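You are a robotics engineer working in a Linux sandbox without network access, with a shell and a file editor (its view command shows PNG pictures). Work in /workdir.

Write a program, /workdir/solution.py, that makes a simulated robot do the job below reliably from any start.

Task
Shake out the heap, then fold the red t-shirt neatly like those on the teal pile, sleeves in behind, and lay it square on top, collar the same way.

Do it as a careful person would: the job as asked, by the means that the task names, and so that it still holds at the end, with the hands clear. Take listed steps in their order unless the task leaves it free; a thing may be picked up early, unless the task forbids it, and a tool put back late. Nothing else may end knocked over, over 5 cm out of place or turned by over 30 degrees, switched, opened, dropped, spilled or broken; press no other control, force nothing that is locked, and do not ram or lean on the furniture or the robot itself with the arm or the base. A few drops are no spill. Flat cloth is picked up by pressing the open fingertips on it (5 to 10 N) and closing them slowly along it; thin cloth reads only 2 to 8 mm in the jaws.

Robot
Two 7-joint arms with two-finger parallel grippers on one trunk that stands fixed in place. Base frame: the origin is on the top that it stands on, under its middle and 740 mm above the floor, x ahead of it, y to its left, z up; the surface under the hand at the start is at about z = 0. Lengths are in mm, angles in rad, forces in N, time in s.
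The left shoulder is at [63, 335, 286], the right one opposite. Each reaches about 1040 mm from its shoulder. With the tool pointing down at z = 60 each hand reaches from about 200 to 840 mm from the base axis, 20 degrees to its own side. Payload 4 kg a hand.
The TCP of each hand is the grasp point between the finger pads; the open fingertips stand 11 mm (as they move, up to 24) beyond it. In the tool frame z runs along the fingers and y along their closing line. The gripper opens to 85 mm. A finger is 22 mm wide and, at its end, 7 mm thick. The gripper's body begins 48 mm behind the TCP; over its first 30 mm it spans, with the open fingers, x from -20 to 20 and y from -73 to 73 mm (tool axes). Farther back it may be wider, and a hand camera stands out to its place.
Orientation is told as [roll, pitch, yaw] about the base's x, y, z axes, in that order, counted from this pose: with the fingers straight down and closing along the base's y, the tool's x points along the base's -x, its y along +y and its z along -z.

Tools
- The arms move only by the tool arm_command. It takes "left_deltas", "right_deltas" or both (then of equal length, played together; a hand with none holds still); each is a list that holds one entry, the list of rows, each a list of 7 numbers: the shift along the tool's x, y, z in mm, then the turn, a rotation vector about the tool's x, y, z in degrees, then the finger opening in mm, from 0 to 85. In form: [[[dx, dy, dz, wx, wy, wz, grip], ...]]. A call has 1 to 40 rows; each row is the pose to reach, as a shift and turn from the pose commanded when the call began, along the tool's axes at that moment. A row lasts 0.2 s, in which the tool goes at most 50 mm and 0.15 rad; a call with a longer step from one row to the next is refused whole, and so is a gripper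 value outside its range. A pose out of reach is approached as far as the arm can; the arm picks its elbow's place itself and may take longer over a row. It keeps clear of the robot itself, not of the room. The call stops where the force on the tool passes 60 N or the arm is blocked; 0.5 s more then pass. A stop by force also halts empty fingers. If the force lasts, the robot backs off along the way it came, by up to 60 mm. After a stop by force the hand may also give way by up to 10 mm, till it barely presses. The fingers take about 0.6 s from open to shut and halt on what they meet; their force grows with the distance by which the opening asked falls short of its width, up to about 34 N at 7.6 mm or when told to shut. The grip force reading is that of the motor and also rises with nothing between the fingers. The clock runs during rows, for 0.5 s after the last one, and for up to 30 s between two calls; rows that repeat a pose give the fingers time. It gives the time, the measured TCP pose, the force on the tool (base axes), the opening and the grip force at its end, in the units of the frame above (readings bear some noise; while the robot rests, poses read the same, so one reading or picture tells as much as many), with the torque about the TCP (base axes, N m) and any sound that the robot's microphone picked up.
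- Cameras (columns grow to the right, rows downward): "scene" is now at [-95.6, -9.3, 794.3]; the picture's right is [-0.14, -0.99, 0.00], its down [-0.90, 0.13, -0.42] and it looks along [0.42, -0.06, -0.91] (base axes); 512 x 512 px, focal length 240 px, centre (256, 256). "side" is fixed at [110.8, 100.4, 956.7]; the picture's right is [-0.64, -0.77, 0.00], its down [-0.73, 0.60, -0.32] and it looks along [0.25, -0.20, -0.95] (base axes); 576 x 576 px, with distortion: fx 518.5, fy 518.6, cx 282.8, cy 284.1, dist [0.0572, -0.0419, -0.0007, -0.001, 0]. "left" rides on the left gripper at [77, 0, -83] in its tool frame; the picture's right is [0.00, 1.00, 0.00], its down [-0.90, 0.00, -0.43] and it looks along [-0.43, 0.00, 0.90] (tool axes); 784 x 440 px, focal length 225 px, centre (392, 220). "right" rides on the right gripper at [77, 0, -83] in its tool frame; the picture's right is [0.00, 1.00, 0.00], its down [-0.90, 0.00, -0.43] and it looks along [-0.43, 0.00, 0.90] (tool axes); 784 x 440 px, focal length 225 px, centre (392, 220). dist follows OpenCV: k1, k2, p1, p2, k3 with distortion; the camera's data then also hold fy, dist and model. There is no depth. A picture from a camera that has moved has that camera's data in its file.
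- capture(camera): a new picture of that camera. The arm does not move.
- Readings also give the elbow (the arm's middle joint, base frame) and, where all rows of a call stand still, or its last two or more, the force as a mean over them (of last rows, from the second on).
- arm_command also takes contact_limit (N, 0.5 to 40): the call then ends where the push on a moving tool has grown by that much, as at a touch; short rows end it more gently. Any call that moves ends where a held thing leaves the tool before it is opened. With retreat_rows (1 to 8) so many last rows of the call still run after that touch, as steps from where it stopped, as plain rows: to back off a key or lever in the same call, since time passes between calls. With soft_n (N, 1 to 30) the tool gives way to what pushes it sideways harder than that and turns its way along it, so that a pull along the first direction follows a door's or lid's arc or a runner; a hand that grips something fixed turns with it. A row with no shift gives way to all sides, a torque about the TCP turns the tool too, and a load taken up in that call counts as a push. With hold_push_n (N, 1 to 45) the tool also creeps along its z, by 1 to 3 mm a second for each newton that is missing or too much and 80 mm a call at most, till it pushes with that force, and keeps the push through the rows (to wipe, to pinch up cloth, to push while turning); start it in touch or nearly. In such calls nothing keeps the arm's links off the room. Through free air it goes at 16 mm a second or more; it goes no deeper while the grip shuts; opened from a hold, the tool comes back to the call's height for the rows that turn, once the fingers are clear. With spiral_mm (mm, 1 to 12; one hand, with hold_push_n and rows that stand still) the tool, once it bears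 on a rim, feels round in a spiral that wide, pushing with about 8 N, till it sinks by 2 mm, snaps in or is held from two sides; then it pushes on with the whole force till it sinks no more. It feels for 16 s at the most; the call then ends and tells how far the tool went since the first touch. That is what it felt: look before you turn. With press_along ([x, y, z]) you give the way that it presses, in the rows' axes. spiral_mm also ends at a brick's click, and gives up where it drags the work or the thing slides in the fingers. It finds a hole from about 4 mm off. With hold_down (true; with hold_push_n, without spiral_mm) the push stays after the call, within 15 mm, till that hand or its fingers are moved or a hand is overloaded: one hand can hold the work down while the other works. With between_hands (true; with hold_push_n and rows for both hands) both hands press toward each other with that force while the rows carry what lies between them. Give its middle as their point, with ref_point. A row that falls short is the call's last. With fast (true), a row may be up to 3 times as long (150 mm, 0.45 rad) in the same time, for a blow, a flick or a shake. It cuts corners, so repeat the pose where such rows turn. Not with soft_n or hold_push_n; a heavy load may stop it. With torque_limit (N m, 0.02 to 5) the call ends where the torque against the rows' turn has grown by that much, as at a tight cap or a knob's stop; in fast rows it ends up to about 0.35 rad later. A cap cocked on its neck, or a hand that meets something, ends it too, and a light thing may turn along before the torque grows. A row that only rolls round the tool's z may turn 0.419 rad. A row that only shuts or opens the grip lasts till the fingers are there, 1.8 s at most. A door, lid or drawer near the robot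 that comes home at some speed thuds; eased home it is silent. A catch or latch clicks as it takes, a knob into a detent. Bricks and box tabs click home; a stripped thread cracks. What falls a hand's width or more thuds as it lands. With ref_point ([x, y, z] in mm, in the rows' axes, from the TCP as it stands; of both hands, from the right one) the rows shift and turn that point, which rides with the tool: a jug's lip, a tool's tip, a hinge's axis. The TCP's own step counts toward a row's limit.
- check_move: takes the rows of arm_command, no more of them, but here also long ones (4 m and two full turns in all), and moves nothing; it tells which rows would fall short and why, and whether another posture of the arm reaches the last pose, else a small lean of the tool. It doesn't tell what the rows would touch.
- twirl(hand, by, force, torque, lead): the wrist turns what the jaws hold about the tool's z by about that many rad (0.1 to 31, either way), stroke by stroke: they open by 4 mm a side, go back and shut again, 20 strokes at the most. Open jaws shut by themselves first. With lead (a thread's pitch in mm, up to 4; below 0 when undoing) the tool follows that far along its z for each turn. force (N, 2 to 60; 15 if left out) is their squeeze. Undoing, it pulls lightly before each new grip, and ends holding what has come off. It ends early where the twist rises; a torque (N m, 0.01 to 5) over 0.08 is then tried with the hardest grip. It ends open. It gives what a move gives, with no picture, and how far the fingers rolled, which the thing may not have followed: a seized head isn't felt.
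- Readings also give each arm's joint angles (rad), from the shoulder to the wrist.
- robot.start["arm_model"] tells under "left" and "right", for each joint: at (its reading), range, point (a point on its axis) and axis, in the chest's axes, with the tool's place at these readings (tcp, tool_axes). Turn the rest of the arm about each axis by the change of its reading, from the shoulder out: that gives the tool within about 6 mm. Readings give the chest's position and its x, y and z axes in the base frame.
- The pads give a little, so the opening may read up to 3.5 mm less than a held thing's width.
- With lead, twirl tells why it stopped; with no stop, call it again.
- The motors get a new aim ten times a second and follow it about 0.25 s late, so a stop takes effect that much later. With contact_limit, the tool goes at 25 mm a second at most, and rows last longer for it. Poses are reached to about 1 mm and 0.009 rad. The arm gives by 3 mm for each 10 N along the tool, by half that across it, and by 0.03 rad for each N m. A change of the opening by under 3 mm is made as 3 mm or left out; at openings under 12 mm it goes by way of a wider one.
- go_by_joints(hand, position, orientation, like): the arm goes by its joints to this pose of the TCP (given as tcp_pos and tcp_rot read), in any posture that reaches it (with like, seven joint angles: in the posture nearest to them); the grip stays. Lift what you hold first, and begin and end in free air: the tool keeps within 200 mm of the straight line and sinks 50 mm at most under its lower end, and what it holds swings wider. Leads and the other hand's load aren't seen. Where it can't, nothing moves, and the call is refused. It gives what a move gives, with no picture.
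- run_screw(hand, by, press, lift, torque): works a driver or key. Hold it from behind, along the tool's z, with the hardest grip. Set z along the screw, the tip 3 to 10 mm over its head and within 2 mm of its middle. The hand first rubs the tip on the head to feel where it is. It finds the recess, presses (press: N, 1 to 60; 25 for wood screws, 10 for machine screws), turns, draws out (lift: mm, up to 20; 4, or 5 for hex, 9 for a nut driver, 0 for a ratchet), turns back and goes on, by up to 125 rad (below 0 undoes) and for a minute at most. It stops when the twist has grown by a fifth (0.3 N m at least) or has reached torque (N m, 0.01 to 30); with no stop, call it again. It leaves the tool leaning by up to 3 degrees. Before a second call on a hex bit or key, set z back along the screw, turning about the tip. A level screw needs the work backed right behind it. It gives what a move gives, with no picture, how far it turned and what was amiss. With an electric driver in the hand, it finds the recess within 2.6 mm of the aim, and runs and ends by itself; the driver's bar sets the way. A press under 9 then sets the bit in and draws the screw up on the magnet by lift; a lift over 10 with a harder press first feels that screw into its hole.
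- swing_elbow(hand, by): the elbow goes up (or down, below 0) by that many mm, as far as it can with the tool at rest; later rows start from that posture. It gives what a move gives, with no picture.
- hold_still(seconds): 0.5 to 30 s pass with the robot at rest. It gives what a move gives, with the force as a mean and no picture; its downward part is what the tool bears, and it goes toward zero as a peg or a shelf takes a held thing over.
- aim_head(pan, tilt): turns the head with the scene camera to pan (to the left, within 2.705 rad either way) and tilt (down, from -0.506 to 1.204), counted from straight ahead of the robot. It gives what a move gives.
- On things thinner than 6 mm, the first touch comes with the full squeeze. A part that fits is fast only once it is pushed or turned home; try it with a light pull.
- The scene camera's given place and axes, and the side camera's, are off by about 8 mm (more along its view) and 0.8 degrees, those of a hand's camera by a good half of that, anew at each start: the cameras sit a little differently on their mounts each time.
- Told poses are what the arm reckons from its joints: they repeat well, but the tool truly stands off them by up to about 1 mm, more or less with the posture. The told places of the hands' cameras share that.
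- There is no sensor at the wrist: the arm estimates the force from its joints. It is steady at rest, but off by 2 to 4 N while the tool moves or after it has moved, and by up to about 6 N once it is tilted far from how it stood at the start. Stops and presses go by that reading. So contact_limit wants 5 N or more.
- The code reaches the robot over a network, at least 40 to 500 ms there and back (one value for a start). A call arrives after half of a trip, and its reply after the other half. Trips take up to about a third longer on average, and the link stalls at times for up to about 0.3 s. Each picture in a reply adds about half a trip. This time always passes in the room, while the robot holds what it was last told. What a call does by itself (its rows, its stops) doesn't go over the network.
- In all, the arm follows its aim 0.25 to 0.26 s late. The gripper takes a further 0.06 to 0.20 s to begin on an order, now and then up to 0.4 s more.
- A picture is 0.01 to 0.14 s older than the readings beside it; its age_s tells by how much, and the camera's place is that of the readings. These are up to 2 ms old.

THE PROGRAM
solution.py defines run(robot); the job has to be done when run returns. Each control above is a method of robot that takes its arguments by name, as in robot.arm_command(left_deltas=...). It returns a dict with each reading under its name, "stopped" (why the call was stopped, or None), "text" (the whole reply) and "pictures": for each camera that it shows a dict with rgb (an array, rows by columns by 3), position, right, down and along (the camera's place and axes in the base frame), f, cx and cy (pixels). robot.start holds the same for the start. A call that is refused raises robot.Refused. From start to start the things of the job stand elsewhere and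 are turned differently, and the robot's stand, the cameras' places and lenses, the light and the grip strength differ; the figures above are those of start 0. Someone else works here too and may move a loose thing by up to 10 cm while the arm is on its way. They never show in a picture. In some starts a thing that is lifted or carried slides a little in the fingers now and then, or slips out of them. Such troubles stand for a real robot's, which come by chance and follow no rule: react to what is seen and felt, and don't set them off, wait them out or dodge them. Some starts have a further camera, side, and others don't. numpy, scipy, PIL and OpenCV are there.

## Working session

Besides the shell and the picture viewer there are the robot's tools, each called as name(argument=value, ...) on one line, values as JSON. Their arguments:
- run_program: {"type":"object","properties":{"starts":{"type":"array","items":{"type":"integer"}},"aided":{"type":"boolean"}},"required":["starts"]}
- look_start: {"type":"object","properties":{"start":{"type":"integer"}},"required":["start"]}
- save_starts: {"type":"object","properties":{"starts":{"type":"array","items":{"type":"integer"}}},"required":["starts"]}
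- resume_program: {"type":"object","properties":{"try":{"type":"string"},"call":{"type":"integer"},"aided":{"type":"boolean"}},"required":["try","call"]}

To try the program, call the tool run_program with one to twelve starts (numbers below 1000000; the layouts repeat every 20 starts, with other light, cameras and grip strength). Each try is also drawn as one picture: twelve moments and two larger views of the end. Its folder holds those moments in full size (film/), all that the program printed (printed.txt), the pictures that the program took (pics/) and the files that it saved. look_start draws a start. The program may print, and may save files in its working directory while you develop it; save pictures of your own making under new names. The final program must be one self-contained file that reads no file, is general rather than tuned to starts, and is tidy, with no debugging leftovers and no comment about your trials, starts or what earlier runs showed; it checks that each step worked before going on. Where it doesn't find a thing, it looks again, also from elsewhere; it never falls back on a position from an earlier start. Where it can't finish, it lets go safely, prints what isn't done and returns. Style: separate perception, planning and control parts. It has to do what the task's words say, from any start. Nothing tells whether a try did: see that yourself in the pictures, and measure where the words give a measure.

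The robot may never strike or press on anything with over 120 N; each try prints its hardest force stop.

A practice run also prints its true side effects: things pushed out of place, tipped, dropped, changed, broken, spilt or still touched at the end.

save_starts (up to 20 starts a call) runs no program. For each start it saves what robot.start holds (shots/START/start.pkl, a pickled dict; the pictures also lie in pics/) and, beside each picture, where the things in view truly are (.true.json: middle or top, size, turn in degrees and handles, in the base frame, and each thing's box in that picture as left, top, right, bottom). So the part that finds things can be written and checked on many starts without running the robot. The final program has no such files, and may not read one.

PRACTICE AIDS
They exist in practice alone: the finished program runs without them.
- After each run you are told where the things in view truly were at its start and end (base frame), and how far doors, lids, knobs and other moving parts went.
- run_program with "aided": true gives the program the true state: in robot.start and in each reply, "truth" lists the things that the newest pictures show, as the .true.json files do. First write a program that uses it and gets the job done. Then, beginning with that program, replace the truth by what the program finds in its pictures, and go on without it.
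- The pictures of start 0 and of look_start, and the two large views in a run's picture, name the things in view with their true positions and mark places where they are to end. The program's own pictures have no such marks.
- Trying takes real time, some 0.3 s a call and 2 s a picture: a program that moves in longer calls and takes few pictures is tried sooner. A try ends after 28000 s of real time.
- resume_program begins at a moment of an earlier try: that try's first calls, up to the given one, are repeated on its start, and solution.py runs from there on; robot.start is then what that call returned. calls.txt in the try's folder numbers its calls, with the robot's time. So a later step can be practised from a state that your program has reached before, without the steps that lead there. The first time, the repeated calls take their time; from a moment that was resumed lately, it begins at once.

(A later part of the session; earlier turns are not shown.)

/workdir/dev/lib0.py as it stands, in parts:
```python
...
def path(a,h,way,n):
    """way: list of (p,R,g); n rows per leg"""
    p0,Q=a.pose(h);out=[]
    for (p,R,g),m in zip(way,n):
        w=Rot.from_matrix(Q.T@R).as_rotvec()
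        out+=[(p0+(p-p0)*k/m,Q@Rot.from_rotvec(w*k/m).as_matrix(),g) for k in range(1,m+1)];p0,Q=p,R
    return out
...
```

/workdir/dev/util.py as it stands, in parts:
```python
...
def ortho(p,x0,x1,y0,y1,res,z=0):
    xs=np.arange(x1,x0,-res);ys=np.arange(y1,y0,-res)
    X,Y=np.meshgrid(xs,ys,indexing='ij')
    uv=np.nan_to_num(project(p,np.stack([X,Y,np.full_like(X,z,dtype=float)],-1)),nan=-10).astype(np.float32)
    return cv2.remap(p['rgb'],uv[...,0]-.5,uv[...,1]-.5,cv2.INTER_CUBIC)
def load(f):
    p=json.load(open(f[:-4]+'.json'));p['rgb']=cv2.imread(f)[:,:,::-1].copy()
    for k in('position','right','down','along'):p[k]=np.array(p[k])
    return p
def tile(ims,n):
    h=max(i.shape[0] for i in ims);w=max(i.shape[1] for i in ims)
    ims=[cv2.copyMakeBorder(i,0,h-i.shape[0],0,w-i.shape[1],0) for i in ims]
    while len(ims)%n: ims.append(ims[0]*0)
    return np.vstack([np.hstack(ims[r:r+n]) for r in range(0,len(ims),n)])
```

```bash
cd /workdir; cat solution.py dev/mock0.py dev/grid.py dev/show.py
```

```text
import sys; sys.path.insert(0,'/workdir/dev')
from lib1 import *
from lib0 import blob
from fit0 import place
def look(a,tag,x=480,y=-60):
    a.travel({'left':v(400,420,300,0,0,0),'right':v(x,y,350,0,0,0)},grip=85,what='look')
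    pic,=a.cap('right');im,m=fit0.mask(pic);cv2.imwrite(tag+'.png',fit0.ortho(pic,100,740,-400,620,1.,4)[:,:,::-1]);return m
def run(robot):
    try: main(robot)
    except Exception:
        import traceback;print(traceback.format_exc())
def main(robot):
    a=Hands(robot);k=[0,3,4,5,6,7,10,12,14,15,16,17].index(start_no())
    cross=k<8;sv=k%3;Z=k<4;shv=k%2
    print('variant cross',cross,'side',sv,'Z',Z,'shoulder',shv)
    t=shirt(robot.start)
    robot.aim_head(pan=0,tilt=0.95)
    a.home('left',v(420,400,300,0,0,0));a.home('right',v(350,-100,280,1,0,0))
    c=np.array(t['centre'][:2])
    p=np.array(t['own_corners'][2][:2]);u=unit(c-p);p=p+u*18;y=azim(u)
    a.do([[(*p,0,y),(p[0]+60,p[1],200,y),(420,190,510,y),(420,150,450,y),(420,-40,190,y),(420,-270,30,y)]],hands=['right'],what='draw')
    pic,=a.cap('scene');B=blob(pic)
    d=np.linalg.norm(B-v(420,-270),axis=1);p=B[d>d.max()-6].mean(0)
    u=unit(B[np.linalg.norm(B-p,axis=1)<40].mean(0)-p);p=p+u*16;L=np.linalg.norm(p-v(420,-270))/2
    yl=wrap(azim(u)*2)/2
    a.pinch({'left':v(*p,0,yl,0,0)});yr=a.at['right'][3]
    W={h:autolean(h,[(x,s*L-30,z,y,0,0) for x,z in((420,330),(540,320),(540,250),(400,80),(260,10))]) for h,s,y in(('left',1,yl),('right',-1,yr))}
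    a.follow(W,what='diag');a.release(HANDS)
    m=look(a,'s1');pose,s,o,_=fit0.fit(m);print('fit',pose,s,o)
    # shoulders
    th=pose[2];goal=PI/2 if cross else 0.;end=v(450,-270) if cross else v(200,-25)
    th0=wrap(th);dth=wrap(goal+PI-th0)
    tr=[]
    for sg in(1,-1):
        p=place(pose,(sg*115,54));y=th0+(PI/2 if shv else 0)
        def at(d,z): return (*place((*end,goal),(-sg*118,54+d)),z,y+dth)
        mid=place((*(.5*pose[:2]+.5*place((*end,goal),(0,250))),th0+dth/2),(sg*118,0))
        tr.append([(*p,0,y),(*p,150,y),(*mid,420,y+dth/2),at(430,420),at(390,370),at(210,170),at(60,30),at(0,8)])
    a.do(tr,what='spread');a.release(HANDS)
    m=look(a,'s2');pose,s,o,_=fit0.fit(m,'full');print('fit',pose,s,o)
    F=95
    for n,sg in enumerate((1,-1)):
        tr=[]
        for a0,d,ze in((149,418,6),(205,135,8+5*n)):
            r=a0-F;y=pose[2]+(0 if sv!=2 else PI/2);ac=heading(pose[2]+PI/2)*sg
            tr.append([(*place(pose,(sg*(F+r*np.cos(f)),d)),(.75*r*np.sin(f)+ze*f/PI+8*np.sin(f)),y,*(ac*(.7*f/PI if sv==1 else 0))) for f in np.linspace(0,PI,8)])
        a.do(tr,step=35,what='side');a.release(HANDS)
        look(a,'s%d'%(3+n))
    pile=a.pile;pc=np.array(pile['centre'][:2]);pa=np.radians(pile['yaw']+90);pu=heading(pa)
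    y=pose[2]+PI/2
    if Z:
        dth=wrap(pa-pose[2]);tr=[]
        for sg in(1,-1):
            p=place(pose,(sg*68,50));out=-sg*heading(pa+PI/2)*.12
            def at(s,z): return (*(pc+pu*s+sg*68*heading(pa+PI/2)),z+42,y+dth,*out)
            mid=place((*place(pose,(0,330)),pose[2]+dth/2),(sg*68,0))
            tr.append([(*p,0,y),(*place(pose,(sg*68,120)),150,y),(*mid,450,y+dth/2),at(135,420),at(105,380),at(-20,265),at(-125,175),at(-60,150),at(20,80),at(60,20)])
        a.do(tr,w=40,what='Z');a.release(HANDS,40)
    else:
        tr=[]
        for sg in(1,-1):
            r=172
            tr.append([(*place(pose,(sg*68,222-r*np.cos(f))),.8*r*np.sin(f)+18*f/PI,y) for f in np.linspace(0,PI,10)])
        a.do(tr,w=40,what='half');a.release(HANDS,40)
        m=look(a,'s5');r,c=np.nonzero(m);B=np.c_[740-2.*r,470-2.*c];u=heading(pose[2]);s=B@u;w=B@heading(pose[2]+PI/2)
        p=u*(np.percentile(s,.5)+22)+heading(pose[2]+PI/2)*np.median(w)
        dth=wrap(pa-pose[2])
        def at(s,z): return (*(pc+pu*s),z+42,y+dth)
        tr=[[(*p,0,y),(*(p+u*40),120,y),(*(p+u*100),290,y+dth/3),at(140,235),at(105,190),at(0,80),at(-60,30),at(-88,15)]]
        a.do(tr,w=55,hands=['left'],what='carry');a.release(['left'],55)
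    a.travel({'right':v(400,-300,300,0,0,0)},grip=85)
    a.travel({'left':v(pc[0]+90,pc[1],230,0,0,0)},grip=85)
    pic,=a.cap('left');cv2.imwrite('s6.png',fit0.ortho(pic,100,740,-400,620,1.,55)[:,:,::-1])
import sys,os,pickle,glob,numpy as np
sys.path.insert(0,'/workdir/dev');sys.path.insert(0,'/workdir')
n=sys.argv[1];os.makedirs(f'/workdir/tmp/m_start{n}',exist_ok=True);os.chdir(f'/workdir/tmp/m_start{n}')
from util import *
from lib0 import ori,rpy,Rot
import json,fit0
class M:
    Refused=Exception
    def __init__(s):
        s.start=pickle.load(open(f'/workdir/shots/{n}/start.pkl','rb'));s.st=dict(s.start);s._n=1
        s.start['truth']=json.load(open('/workdir/shots/4/pics/000_scene.true.json'))['things'];s.k=0
    def aim_head(s,**k): return s.st
    def go_by_joints(s,hand,position,orientation,like):
        s.st[hand+'_tcp_pos']=position;s.st[hand+'_tcp_rot']=orientation;return s.st
    def arm_command(s,**k):
        for h in('left','right'):
            if h+'_deltas' in k:
                r=np.array(k[h+'_deltas'][0]);d=np.diff(np.vstack([np.zeros(7),r]),axis=0);Rr=Rot.from_rotvec(np.radians(np.vstack([np.zeros(3),r[:,3:6]])))
                f=3 if k.get('fast') else 1
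                assert np.linalg.norm(d[:,:3],axis=1).max()<=50*f and (Rr[:-1].inv()*Rr[1:]).magnitude().max()<=.15*f,(d,)
                Q=ori(*s.st[h+'_tcp_rot']);s.st[h+'_tcp_pos']=(s.st[h+'_tcp_pos']+Q@r[-1,:3]).tolist();s.st[h+'_tcp_rot']=rpy(Q@Rr[-1].as_matrix())
        return s.st
    def capture(s,camera):
        p=load(sorted(glob.glob(f'/workdir/runs/006_start5/pics/*_{camera}.png'))[1])
        if camera=='right':
            s.k+=1
            if s.k>1:
                im=np.full((370,470,3),200,np.uint8);cv2.fillPoly(im,[fit0.px(fit0.place((450,-320,np.pi/2) if int(n)<14 else (150,-25,0),fit0.OUT)).astype(np.int32)],(200,70,60))
                p=dict(rgb=im,position=np.array([370,0,1004.]),right=np.array([0,-1.,0]),down=np.array([-1.,0,0]),along=np.array([0,0,-1.]),f=500,cx=235,cy=185)
        return {'pictures':{camera:p},'truth':s.start['truth']}
import solution
solution.run(M())
import sys;sys.path.insert(0,'/workdir/dev')
from util import *
run=sys.argv[1];tags=sys.argv[2].split(',');sc=float(sys.argv[3]);sel=sys.argv[4].split(',') if len(sys.argv)>4 else None
ims=[]
for d in sorted(glob.glob(f'/workdir/runs/{run}_start*'),key=lambda s:int(s.split('start')[-1].split('_')[0])):
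    n=d.split('start')[-1]
    if sel and n not in sel: continue
    for t in tags:
        im=cv2.imread(f'{d}/{t}.png')
        if im is None: im=np.zeros((640,1020,3),np.uint8)
        im=im[:,:660] if t=='s6' else im[:,360:]
        im=cv2.resize(im,None,fx=sc,fy=sc,interpolation=cv2.INTER_AREA)
        cv2.putText(im,n+' '+t,(5,18),0,.6,(255,0,0),2);ims.append(im)
cv2.imwrite('/workdir/tmp/o.jpg',tile(ims,6))
import sys;sys.path.insert(0,'/workdir/dev')
from util import *
run,cam,idx=sys.argv[1],sys.argv[2],int(sys.argv[3])
res=float(sys.argv[4]) if len(sys.argv)>4 else 1.5
ims=[]
for d in sorted(glob.glob(f'/workdir/runs/{run}_start*'),key=lambda s:int(s.split('start')[-1].split('_')[0])):
    fs=sorted(glob.glob(f'{d}/pics/*_{cam}.png'))
    im=ortho(load(fs[idx]),130,650,-360,300,res,5)[:,:,::-1].copy()
    cv2.putText(im,d.split('start')[-1],(5,25),0,.8,(255,0,0),2);ims.append(im)
cv2.imwrite('/workdir/tmp/o.jpg',tile(ims,4))
```

```bash
cd /workdir; python3 dev/grid.py 008 s1,s2,s3 0.45 2>/dev/null; ls runs/008_start5 runs/008_start5/pics runs/008_start5/film; cat runs/008_start5/log.txt | cut -c1-200 | head -80
```

```text
runs/008_start5:
calls.txt
film
film.png
log.txt
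pics
printed.txt
s1.png
s2.png
s3.png
s4.png
solution.py

runs/008_start5/film:
00_0s.png
01_15s.png
02_22s.png
03_30s.png
04_42s.png
05_47s.png
06_64s.png
07_73s.png
08_87s.png
09_102s.png
10_108s.png
11_119s.png

runs/008_start5/pics:
000_left.json
000_left.png
000_right.json
000_right.png
000_scene.json
000_scene.png
000_side.json
000_side.png
011_scene.json
011_scene.png
020_right.json
020_right.png
029_right.json
029_right.png
037_right.json
037_right.png
046_right.json
046_right.png
variant cross True side 0 Z True shoulder 1
#2 joints real 6.1 clk 8.4  l [420, 400, 324] F[1, -3, -2] w85.2/0.0 r [434, -327, 267] F[0, 0, 0] w85.2/0.1
#3 joints real 7.3 clk 14.8  l [420, 400, 324] F[1, -3, -2] w85.2/0.1 r [350, -99, 304] F[1, 0, -1] w85.2/0.0
GESTURE draw ['right'] clearance 50
   travel clearance 52
#4 approach rows 16 real 8.5 clk 19.5  l [420, 400, 324] F[1, -3, -2] w85.2/0.0 r [229, -126, 31] F[0, 0, 0] w35.6/0.0
#5 pinch rows 2 real 26.7 clk 21.9  l [420, 400, 324] F[1, -3, -2] w85.2/0.0 r [230, -125, 26] F[-1, 0, 7] w2.4/40.0
#6 draw rows 33 real 123.3 clk 29.8  l [420, 400, 324] F[1, -3, -2] w85.2/0.1 r [420, -271, 54] F[1, 0, -1] w2.0/39.9
#7 scene {'own_corners': [[521.0, 185.0, 12.0], [510.0, 64.0, 17.0], [426.0, -288.0, 27.0], [376.0, 135.0, 1.0]], 'neck': [385.0, -67.0, 2.0], 'lies_open': 0.41, 'top_z': 40.0, 'corners': [[524.0, 186
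   travel clearance 139
#8 approach rows 17 real 45.0 clk 34.5  l [494, 169, 31] F[1, 0, 0] w35.6/0.1 r [420, -271, 54] F[1, 0, -1] w2.0/40.1
#9 pinch rows 2 real 14.6 clk 35.8  l [494, 168, 27] F[0, 0, 8] w2.8/42.1 r [420, -271, 54] F[1, 0, -1] w2.0/40.0
#10 diag rows 22 real 68.5 clk 41.5  l [261, 192, 32] F[0, -1, -1] w2.8/41.0 r [261, -252, 33] F[0, 2, 1] w2.0/39.7
#11 release rows 4 real 17.0 clk 43.4  l [261, 192, 122] F[0, -2, 0] w34.8/0.1 r [262, -252, 123] F[0, -1, -1] w35.2/0.1
   travel clearance 101
#12 look rows 16 real 4.2 clk 47.4  l [399, 421, 322] F[0, -1, -1] w85.2/0.0 r [479, -60, 374] F[0, -1, 0] w85.2/0.0
#13 right {'own_corners': [[281.0, 223.0, 13.0], [340.0, 77.0, 24.0], [278.0, -270.0, 4.0], [535.0, 91.0, 10.0]], 'neck': [451.0, -151.0, 2.0], 'lies_open': 0.58, 'top_z': 36.0, 'corners': [[535.0, 10
fit [ 459.6818806  -159.96053039    2.4438176 ] 3.7654599859101445 5.686265440567454
GESTURE spread ['right', 'left'] clearance 28
   travel clearance 28
#14 approach rows 26 real 9.3 clk 54.0  l [491, -36, 29] F[1, -2, 0] w35.6/0.0 r [343, -215, 31] F[0, 0, 0] w34.8/0.1
#15 pinch rows 2 real 25.3 clk 56.1  l [492, -38, 27] F[1, 0, 7] w3.6/41.9 r [343, -214, 27] F[0, -1, 7] w2.8/41.7
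#16 spread rows 38 real 135.2 clk 64.3  l [331, -216, 31] F[-1, 0, 4] w3.6/41.9 r [568, -215, 33] F[0, 1, 3] w2.8/41.8
#17 release rows 4 real 27.3 clk 67.8  l [330, -215, 118] F[1, -1, 0] w35.2/0.1 r [568, -216, 122] F[1, 0, 1] w34.8/0.1
   travel clearance 41
#18 look rows 19 real 5.5 clk 72.9  l [399, 421, 321] F[1, -3, 1] w84.8/0.0 r [480, -60, 374] F[0, 0, 0] w85.2/0.1
#19 right {'own_corners': [[280.0, 142.0, 2.0], [578.0, 151.0, 7.0], [657.0, -136.0, 7.0], [263.0, -132.0, 12.0]], 'neck': [450.0, -265.0, 2.0], 'lies_open': 0.89, 'top_z': 29.0, 'corners': [[578.0, 1
fit [ 438.03961081 -292.02137021    1.60108857] 8.271777057415042 14.10750345110436
GESTURE side ['left', 'right'] clearance 22
   travel clearance 24
#20 approach rows 22 real 9.8 clk 79.8  l [275, 122, 28] F[0, -2, 0] w35.2/0.0 r [229, -164, 31] F[0, 1, 0] w35.6/0.1
#21 pinch rows 2 real 13.2 clk 81.3  l [276, 121, 26] F[0, -2, 7] w2.4/42.4 r [229, -164, 24] F[0, 0, 0] w0.0/33.9
#22 side rows 14 real 40.4 clk 84.7  l [384, 125, 31] F[-2, -2, 3] w2.4/41.6 r [449, -156, 34] F[0, -1, 0] w0.0/33.6
#23 release rows 4 real 18.5 clk 87.2  l [383, 126, 120] F[0, -1, -1] w35.6/0.0 r [449, -156, 124] F[1, 0, 0] w34.8/0.1
   travel clearance 112
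#24 look rows 16 real 4.9 clk 91.1  l [398, 421, 324] F[1, -2, -1] w84.8/0.1 r [480, -60, 376] F[0, -1, 0] w85.2/0.0
#25 right {'own_corners': [[378.0, 148.0, 11.0], [558.0, 162.0, 6.0], [659.0, -137.0, 7.0], [275.0, -105.0, 13.0]], 'neck': [444.0, -260.0, 6.0], 'lies_open': 0.79, 'top_z': 29.0, 'corners': [[558.0, 
GESTURE side ['left', 'right'] clearance 107
   travel clearance 72
#26 approach rows 22 real 7.9 clk 96.7  l [574, 131, 31] F[0, 0, -1] w35.2/0.0 r [639, -151, 33] F[1, 0, 1] w34.8/0.0
#27 pinch rows 2 real 56.7 clk 102.4  l [574, 131, 26] F[-2, 1, 8] w0.0/30.4 r [640, -150, 26] F[-2, -1, 8] w3.2/9.8
#28 side rows 14 real 28.3 clk 105.8  l [465, 128, 27] F[0, -1, 1] w0.0/30.8 r [417, -158, 34] F[-1, 0, 0] w3.2/9.3
#29 release rows 4 real 14.1 clk 107.9  l [466, 128, 118] F[0, -2, -2] w34.8/0.1 r [417, -159, 125] F[1, 0, 0] w35.2/0.1
   travel clearance 112
#30 look rows 16 real 5.6 clk 111.6  l [398, 421, 322] F[-1, -1, -2] w85.2/0.1 r [478, -60, 372] F[0, -1, -1] w85.2/0.0
#31 right {'own_corners': [[383.0, 149.0, 15.0], [568.0, 135.0, 8.0], [414.0, -137.0, 27.0], [276.0, -105.0, 15.0]], 'neck': [446.0, -257.0, 2.0], 'lies_open': 0.63, 'top_z': 33.0, 'corners': [[346.0,
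GESTURE Z ['right', 'left'] clearance 6
   travel clearance 10
#32 approach rows 24 real 12.0 clk 119.1  l [509, -235, 27] F[-3, 19, 3] w40.0/1.2 r [369, -253, 31] F[2, -18, 5] w40.4/0.1
   OFF right [ 1. -8. -0.]
Traceback (most recent call last):
  File "solution.py", line 9, in run
    try: main(robot)
         ~~~~^^^^^^^
  File "solution.py", line 58, in main
    a.do(tr,w=40,what='Z');a.release(HANDS,40)
    ~~~~^^^^^^^^^^^^^^^^^^
  File "/workdir/dev/lib1.py", line 98, in do
    s.pinch({h:x[0] for h,x in W.items()},w)
    ~~~~~~~^^^^^^^^^^^^^^^^^^^^^^^^^^^^^^^^^
  File "/workdir/dev/lib1.py", line 92, in pinch
    s.travel({h:t+v(0,0,110-t[2],0,0,0) for h,t in T.items()},{h:t+v(0,0,7,0,0,0) for h,t in T.items()},grip=w,what='approach')
    ~~~~~~~~^^^^^^^^^^^^^^^^^^^^^^^^^^^^^^^^^^^^^^^^^^^^^^^^^^^^^^^^^^^^^^^^^^^^^^^^^^^^^^^^^^^^^^^^^^^^^^^^^^^^^^^^^^^^^^^^^^^
  File "/workdir/dev/lib1.py", line 90, in travel
    s.follow(W,**kw)
    ~~~~~~~~^^^^^^^^
  File "/workdir/dev/lib1.py", line 80, in follow
    s.rows(densify({h:np.vstack([s.at[h],w]) for h,w in W.items()},step),**kw)
    ~~~~~~^^^^^^^^^^^^^^^^^^^^^^^^^^^^^^^^^^^^^^^^^^^^^^^^^^^^^^^^^^^^^^^^^^^^
  File "/workdir/dev/lib1.py", line 76, in rows
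    print('   OFF',h,(p-s.cmd[h][0]).round());s.cmd[h]=(p,R);s.at[h][:3]=p+TIP*R[:,2];raise RuntimeError('off')
                                                                                      ^^^^^^^^^^^^^^^^^^^^^^^^^
RuntimeError: off
```

View /workdir/tmp/o.jpg

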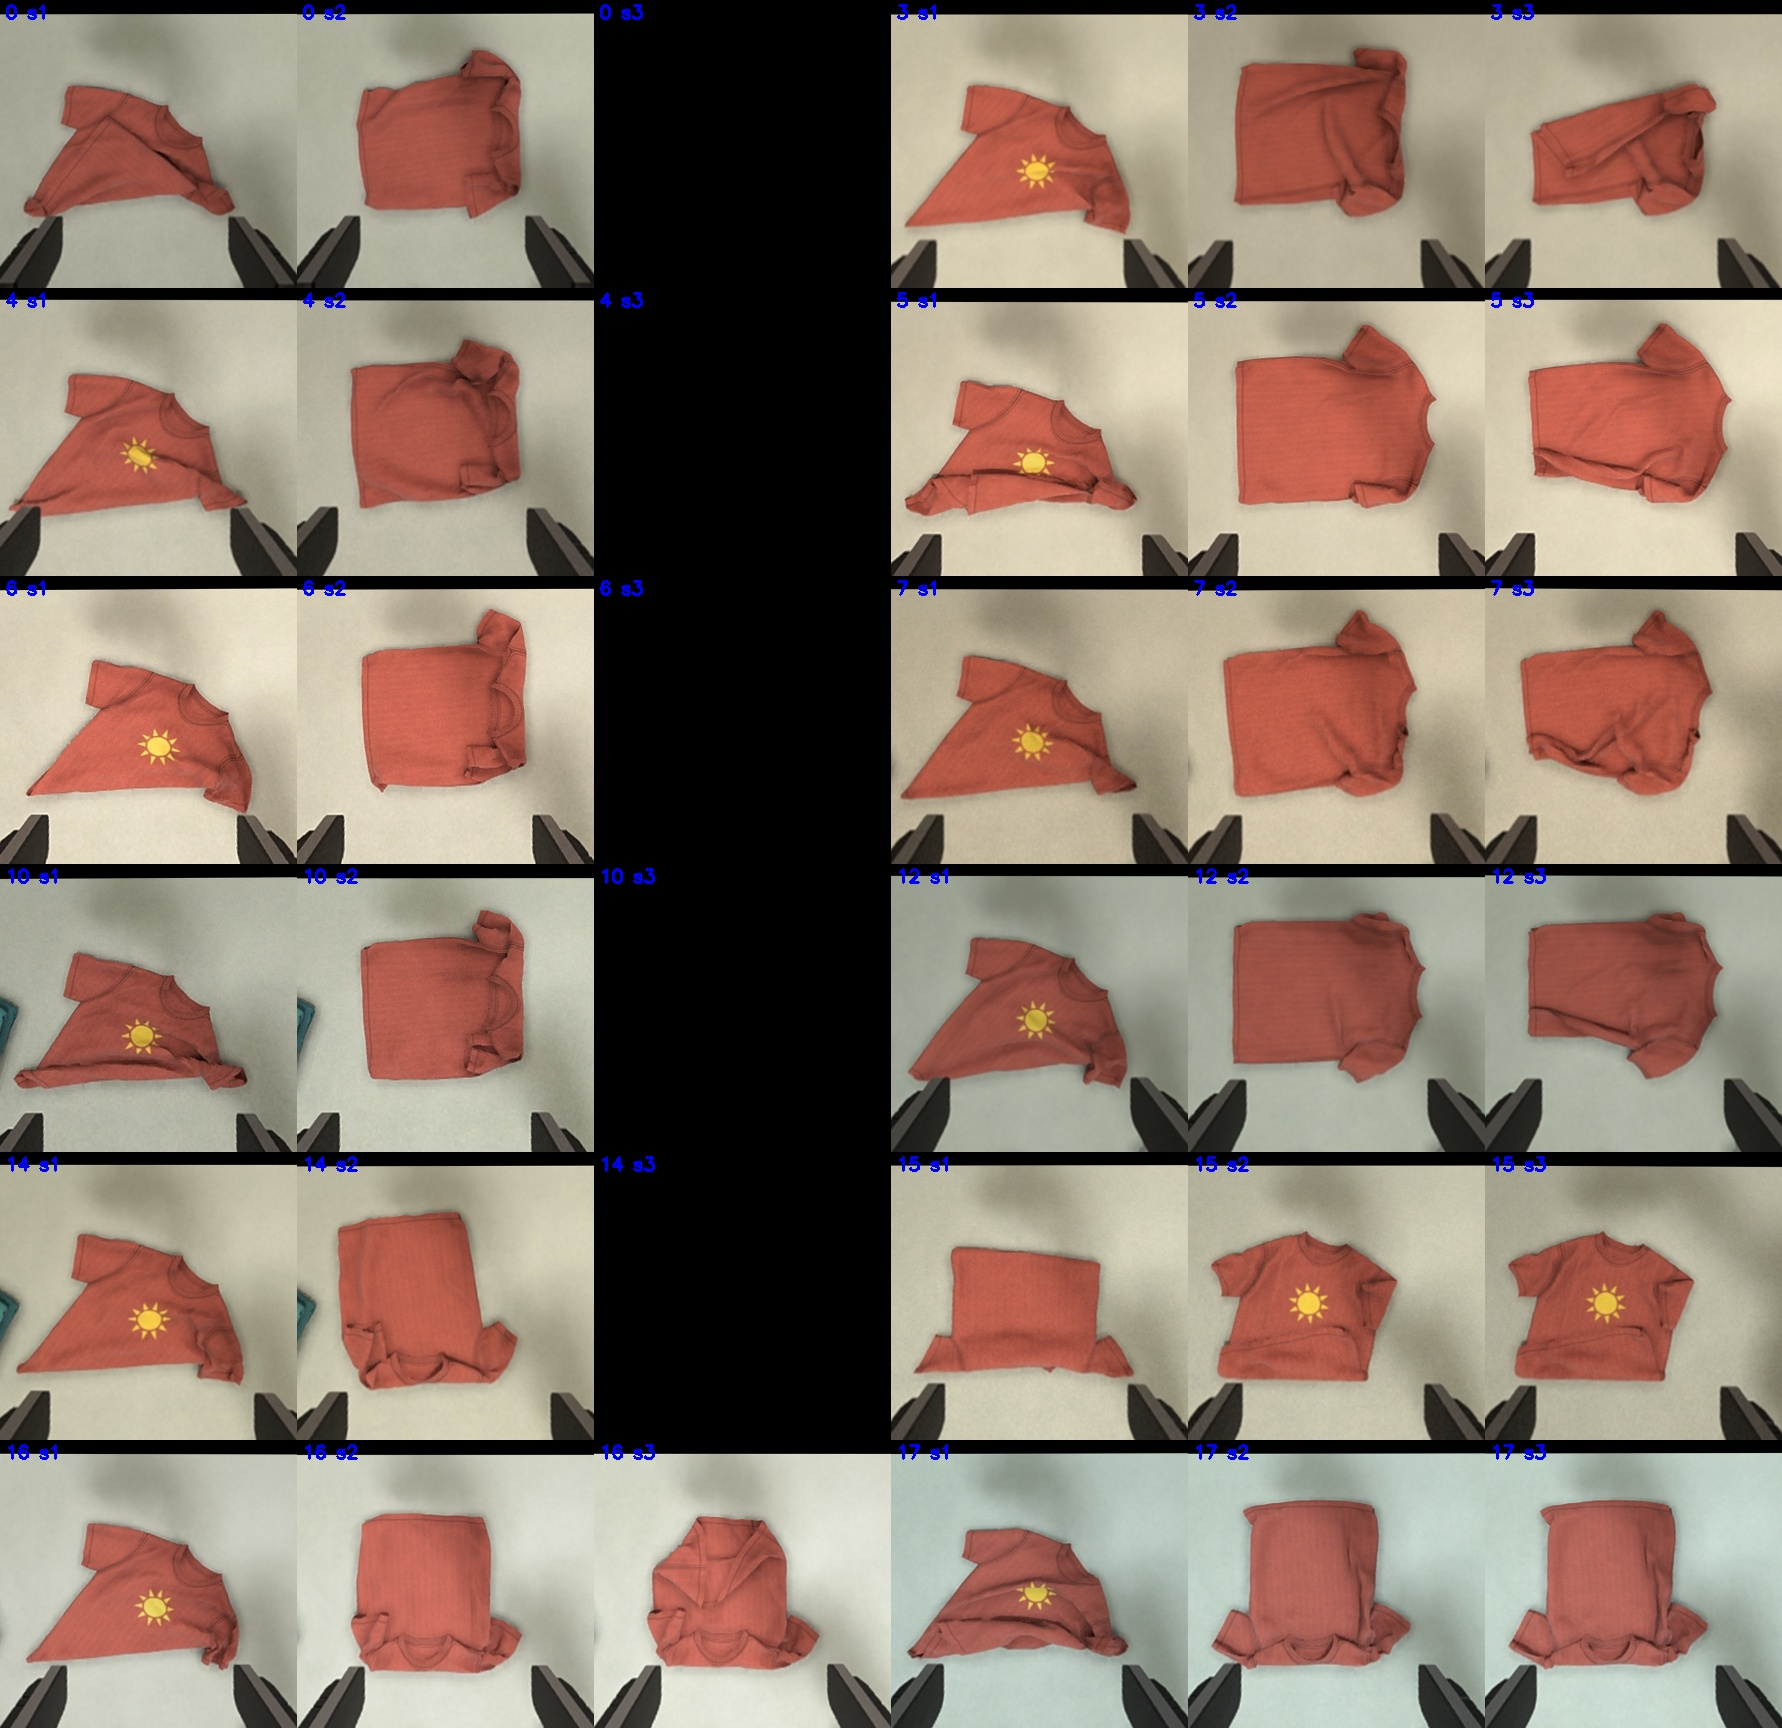

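View /workdir/start0/pics/000_scene.png

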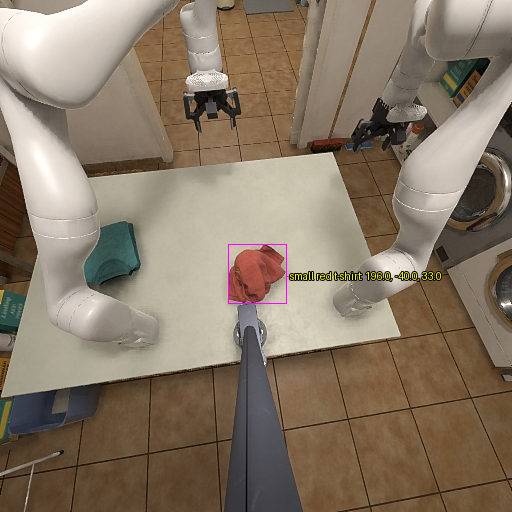

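```bash
cd /workdir; cat > tmp/a.py <<'E'
import sys;sys.path.insert(0,'/workdir/dev')
from util import *
ims=[]
for n in (0,1,2,8,9,11):
    p=load(f'/workdir/shots/{n}/pics/000_scene.png')
    im=ortho(p,-300,900,-900,800,2.8,0)[:,:,::-1].copy()
    for x in range(-200,900,200):
        for y in range(-800,800,200):
            cv2.drawMarker(im,(int((800-y)/2.8),int((900-x)/2.8)),(255,0,0),0,6)
    cv2.putText(im,str(n),(5,25),0,.8,(255,0,0),2);ims.append(im)
cv2.imwrite('/workdir/tmp/o.jpg',tile(ims,3))
ims=[]
for n,t in ((5,'s4'),(12,'s4'),(17,'s4'),(17,'s5'),(3,'s4'),(7,'s4')):
    im=cv2.imread(f'/workdir/runs/008_start{n}/{t}.png')
    if im is not None: ims.append(im[:,400:])
cv2.imwrite('/workdir/tmp/o2.jpg',cv2.resize(tile(ims,3),None,fx=.8,fy=.8))
E
python3 tmp/a.py 2>/dev/null; cat shots/2/pics/000_scene.true.json | head -c 2500
```

```text
{"time_s": 0.0, "things": [{"name": "small red t-shirt", "centre": [258.0, 102.0, 33.0], "corners": [[363.0, 72.0, 6.0], [334.0, 162.0, 8.0], [145.0, 151.0, 9.0], [153.0, 84.0, 42.0]], "top_z": 109.0, "own_corners": [[308.0, 158.0, 2.0], [268.0, 111.0, 2.0], [156.0, 146.0, 1.0], [345.0, 91.0, 1.0]], "lies_open": 0.19, "neck": [189.0, 52.0, 9.0], "box": [219, 242, 261, 291]}, {"name": "folded teal t-shirt", "centre": [449.0, -285.0, 31.0], "size": [189.0, 229.0, 21.0], "yaw": -29.0, "tilt": 0, "foot_top_z": [21.0, 42.0], "box": [305, 214, 361, 260]}, {"name": "folded teal t-shirt", "centre": [442.0, -281.0, 10.0], "size": [189.0, 229.0, 21.0], "yaw": -31.0, "tilt": 0, "foot_top_z": [-2.0, 22.0], "box": [305, 234, 360, 264]}]}
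```

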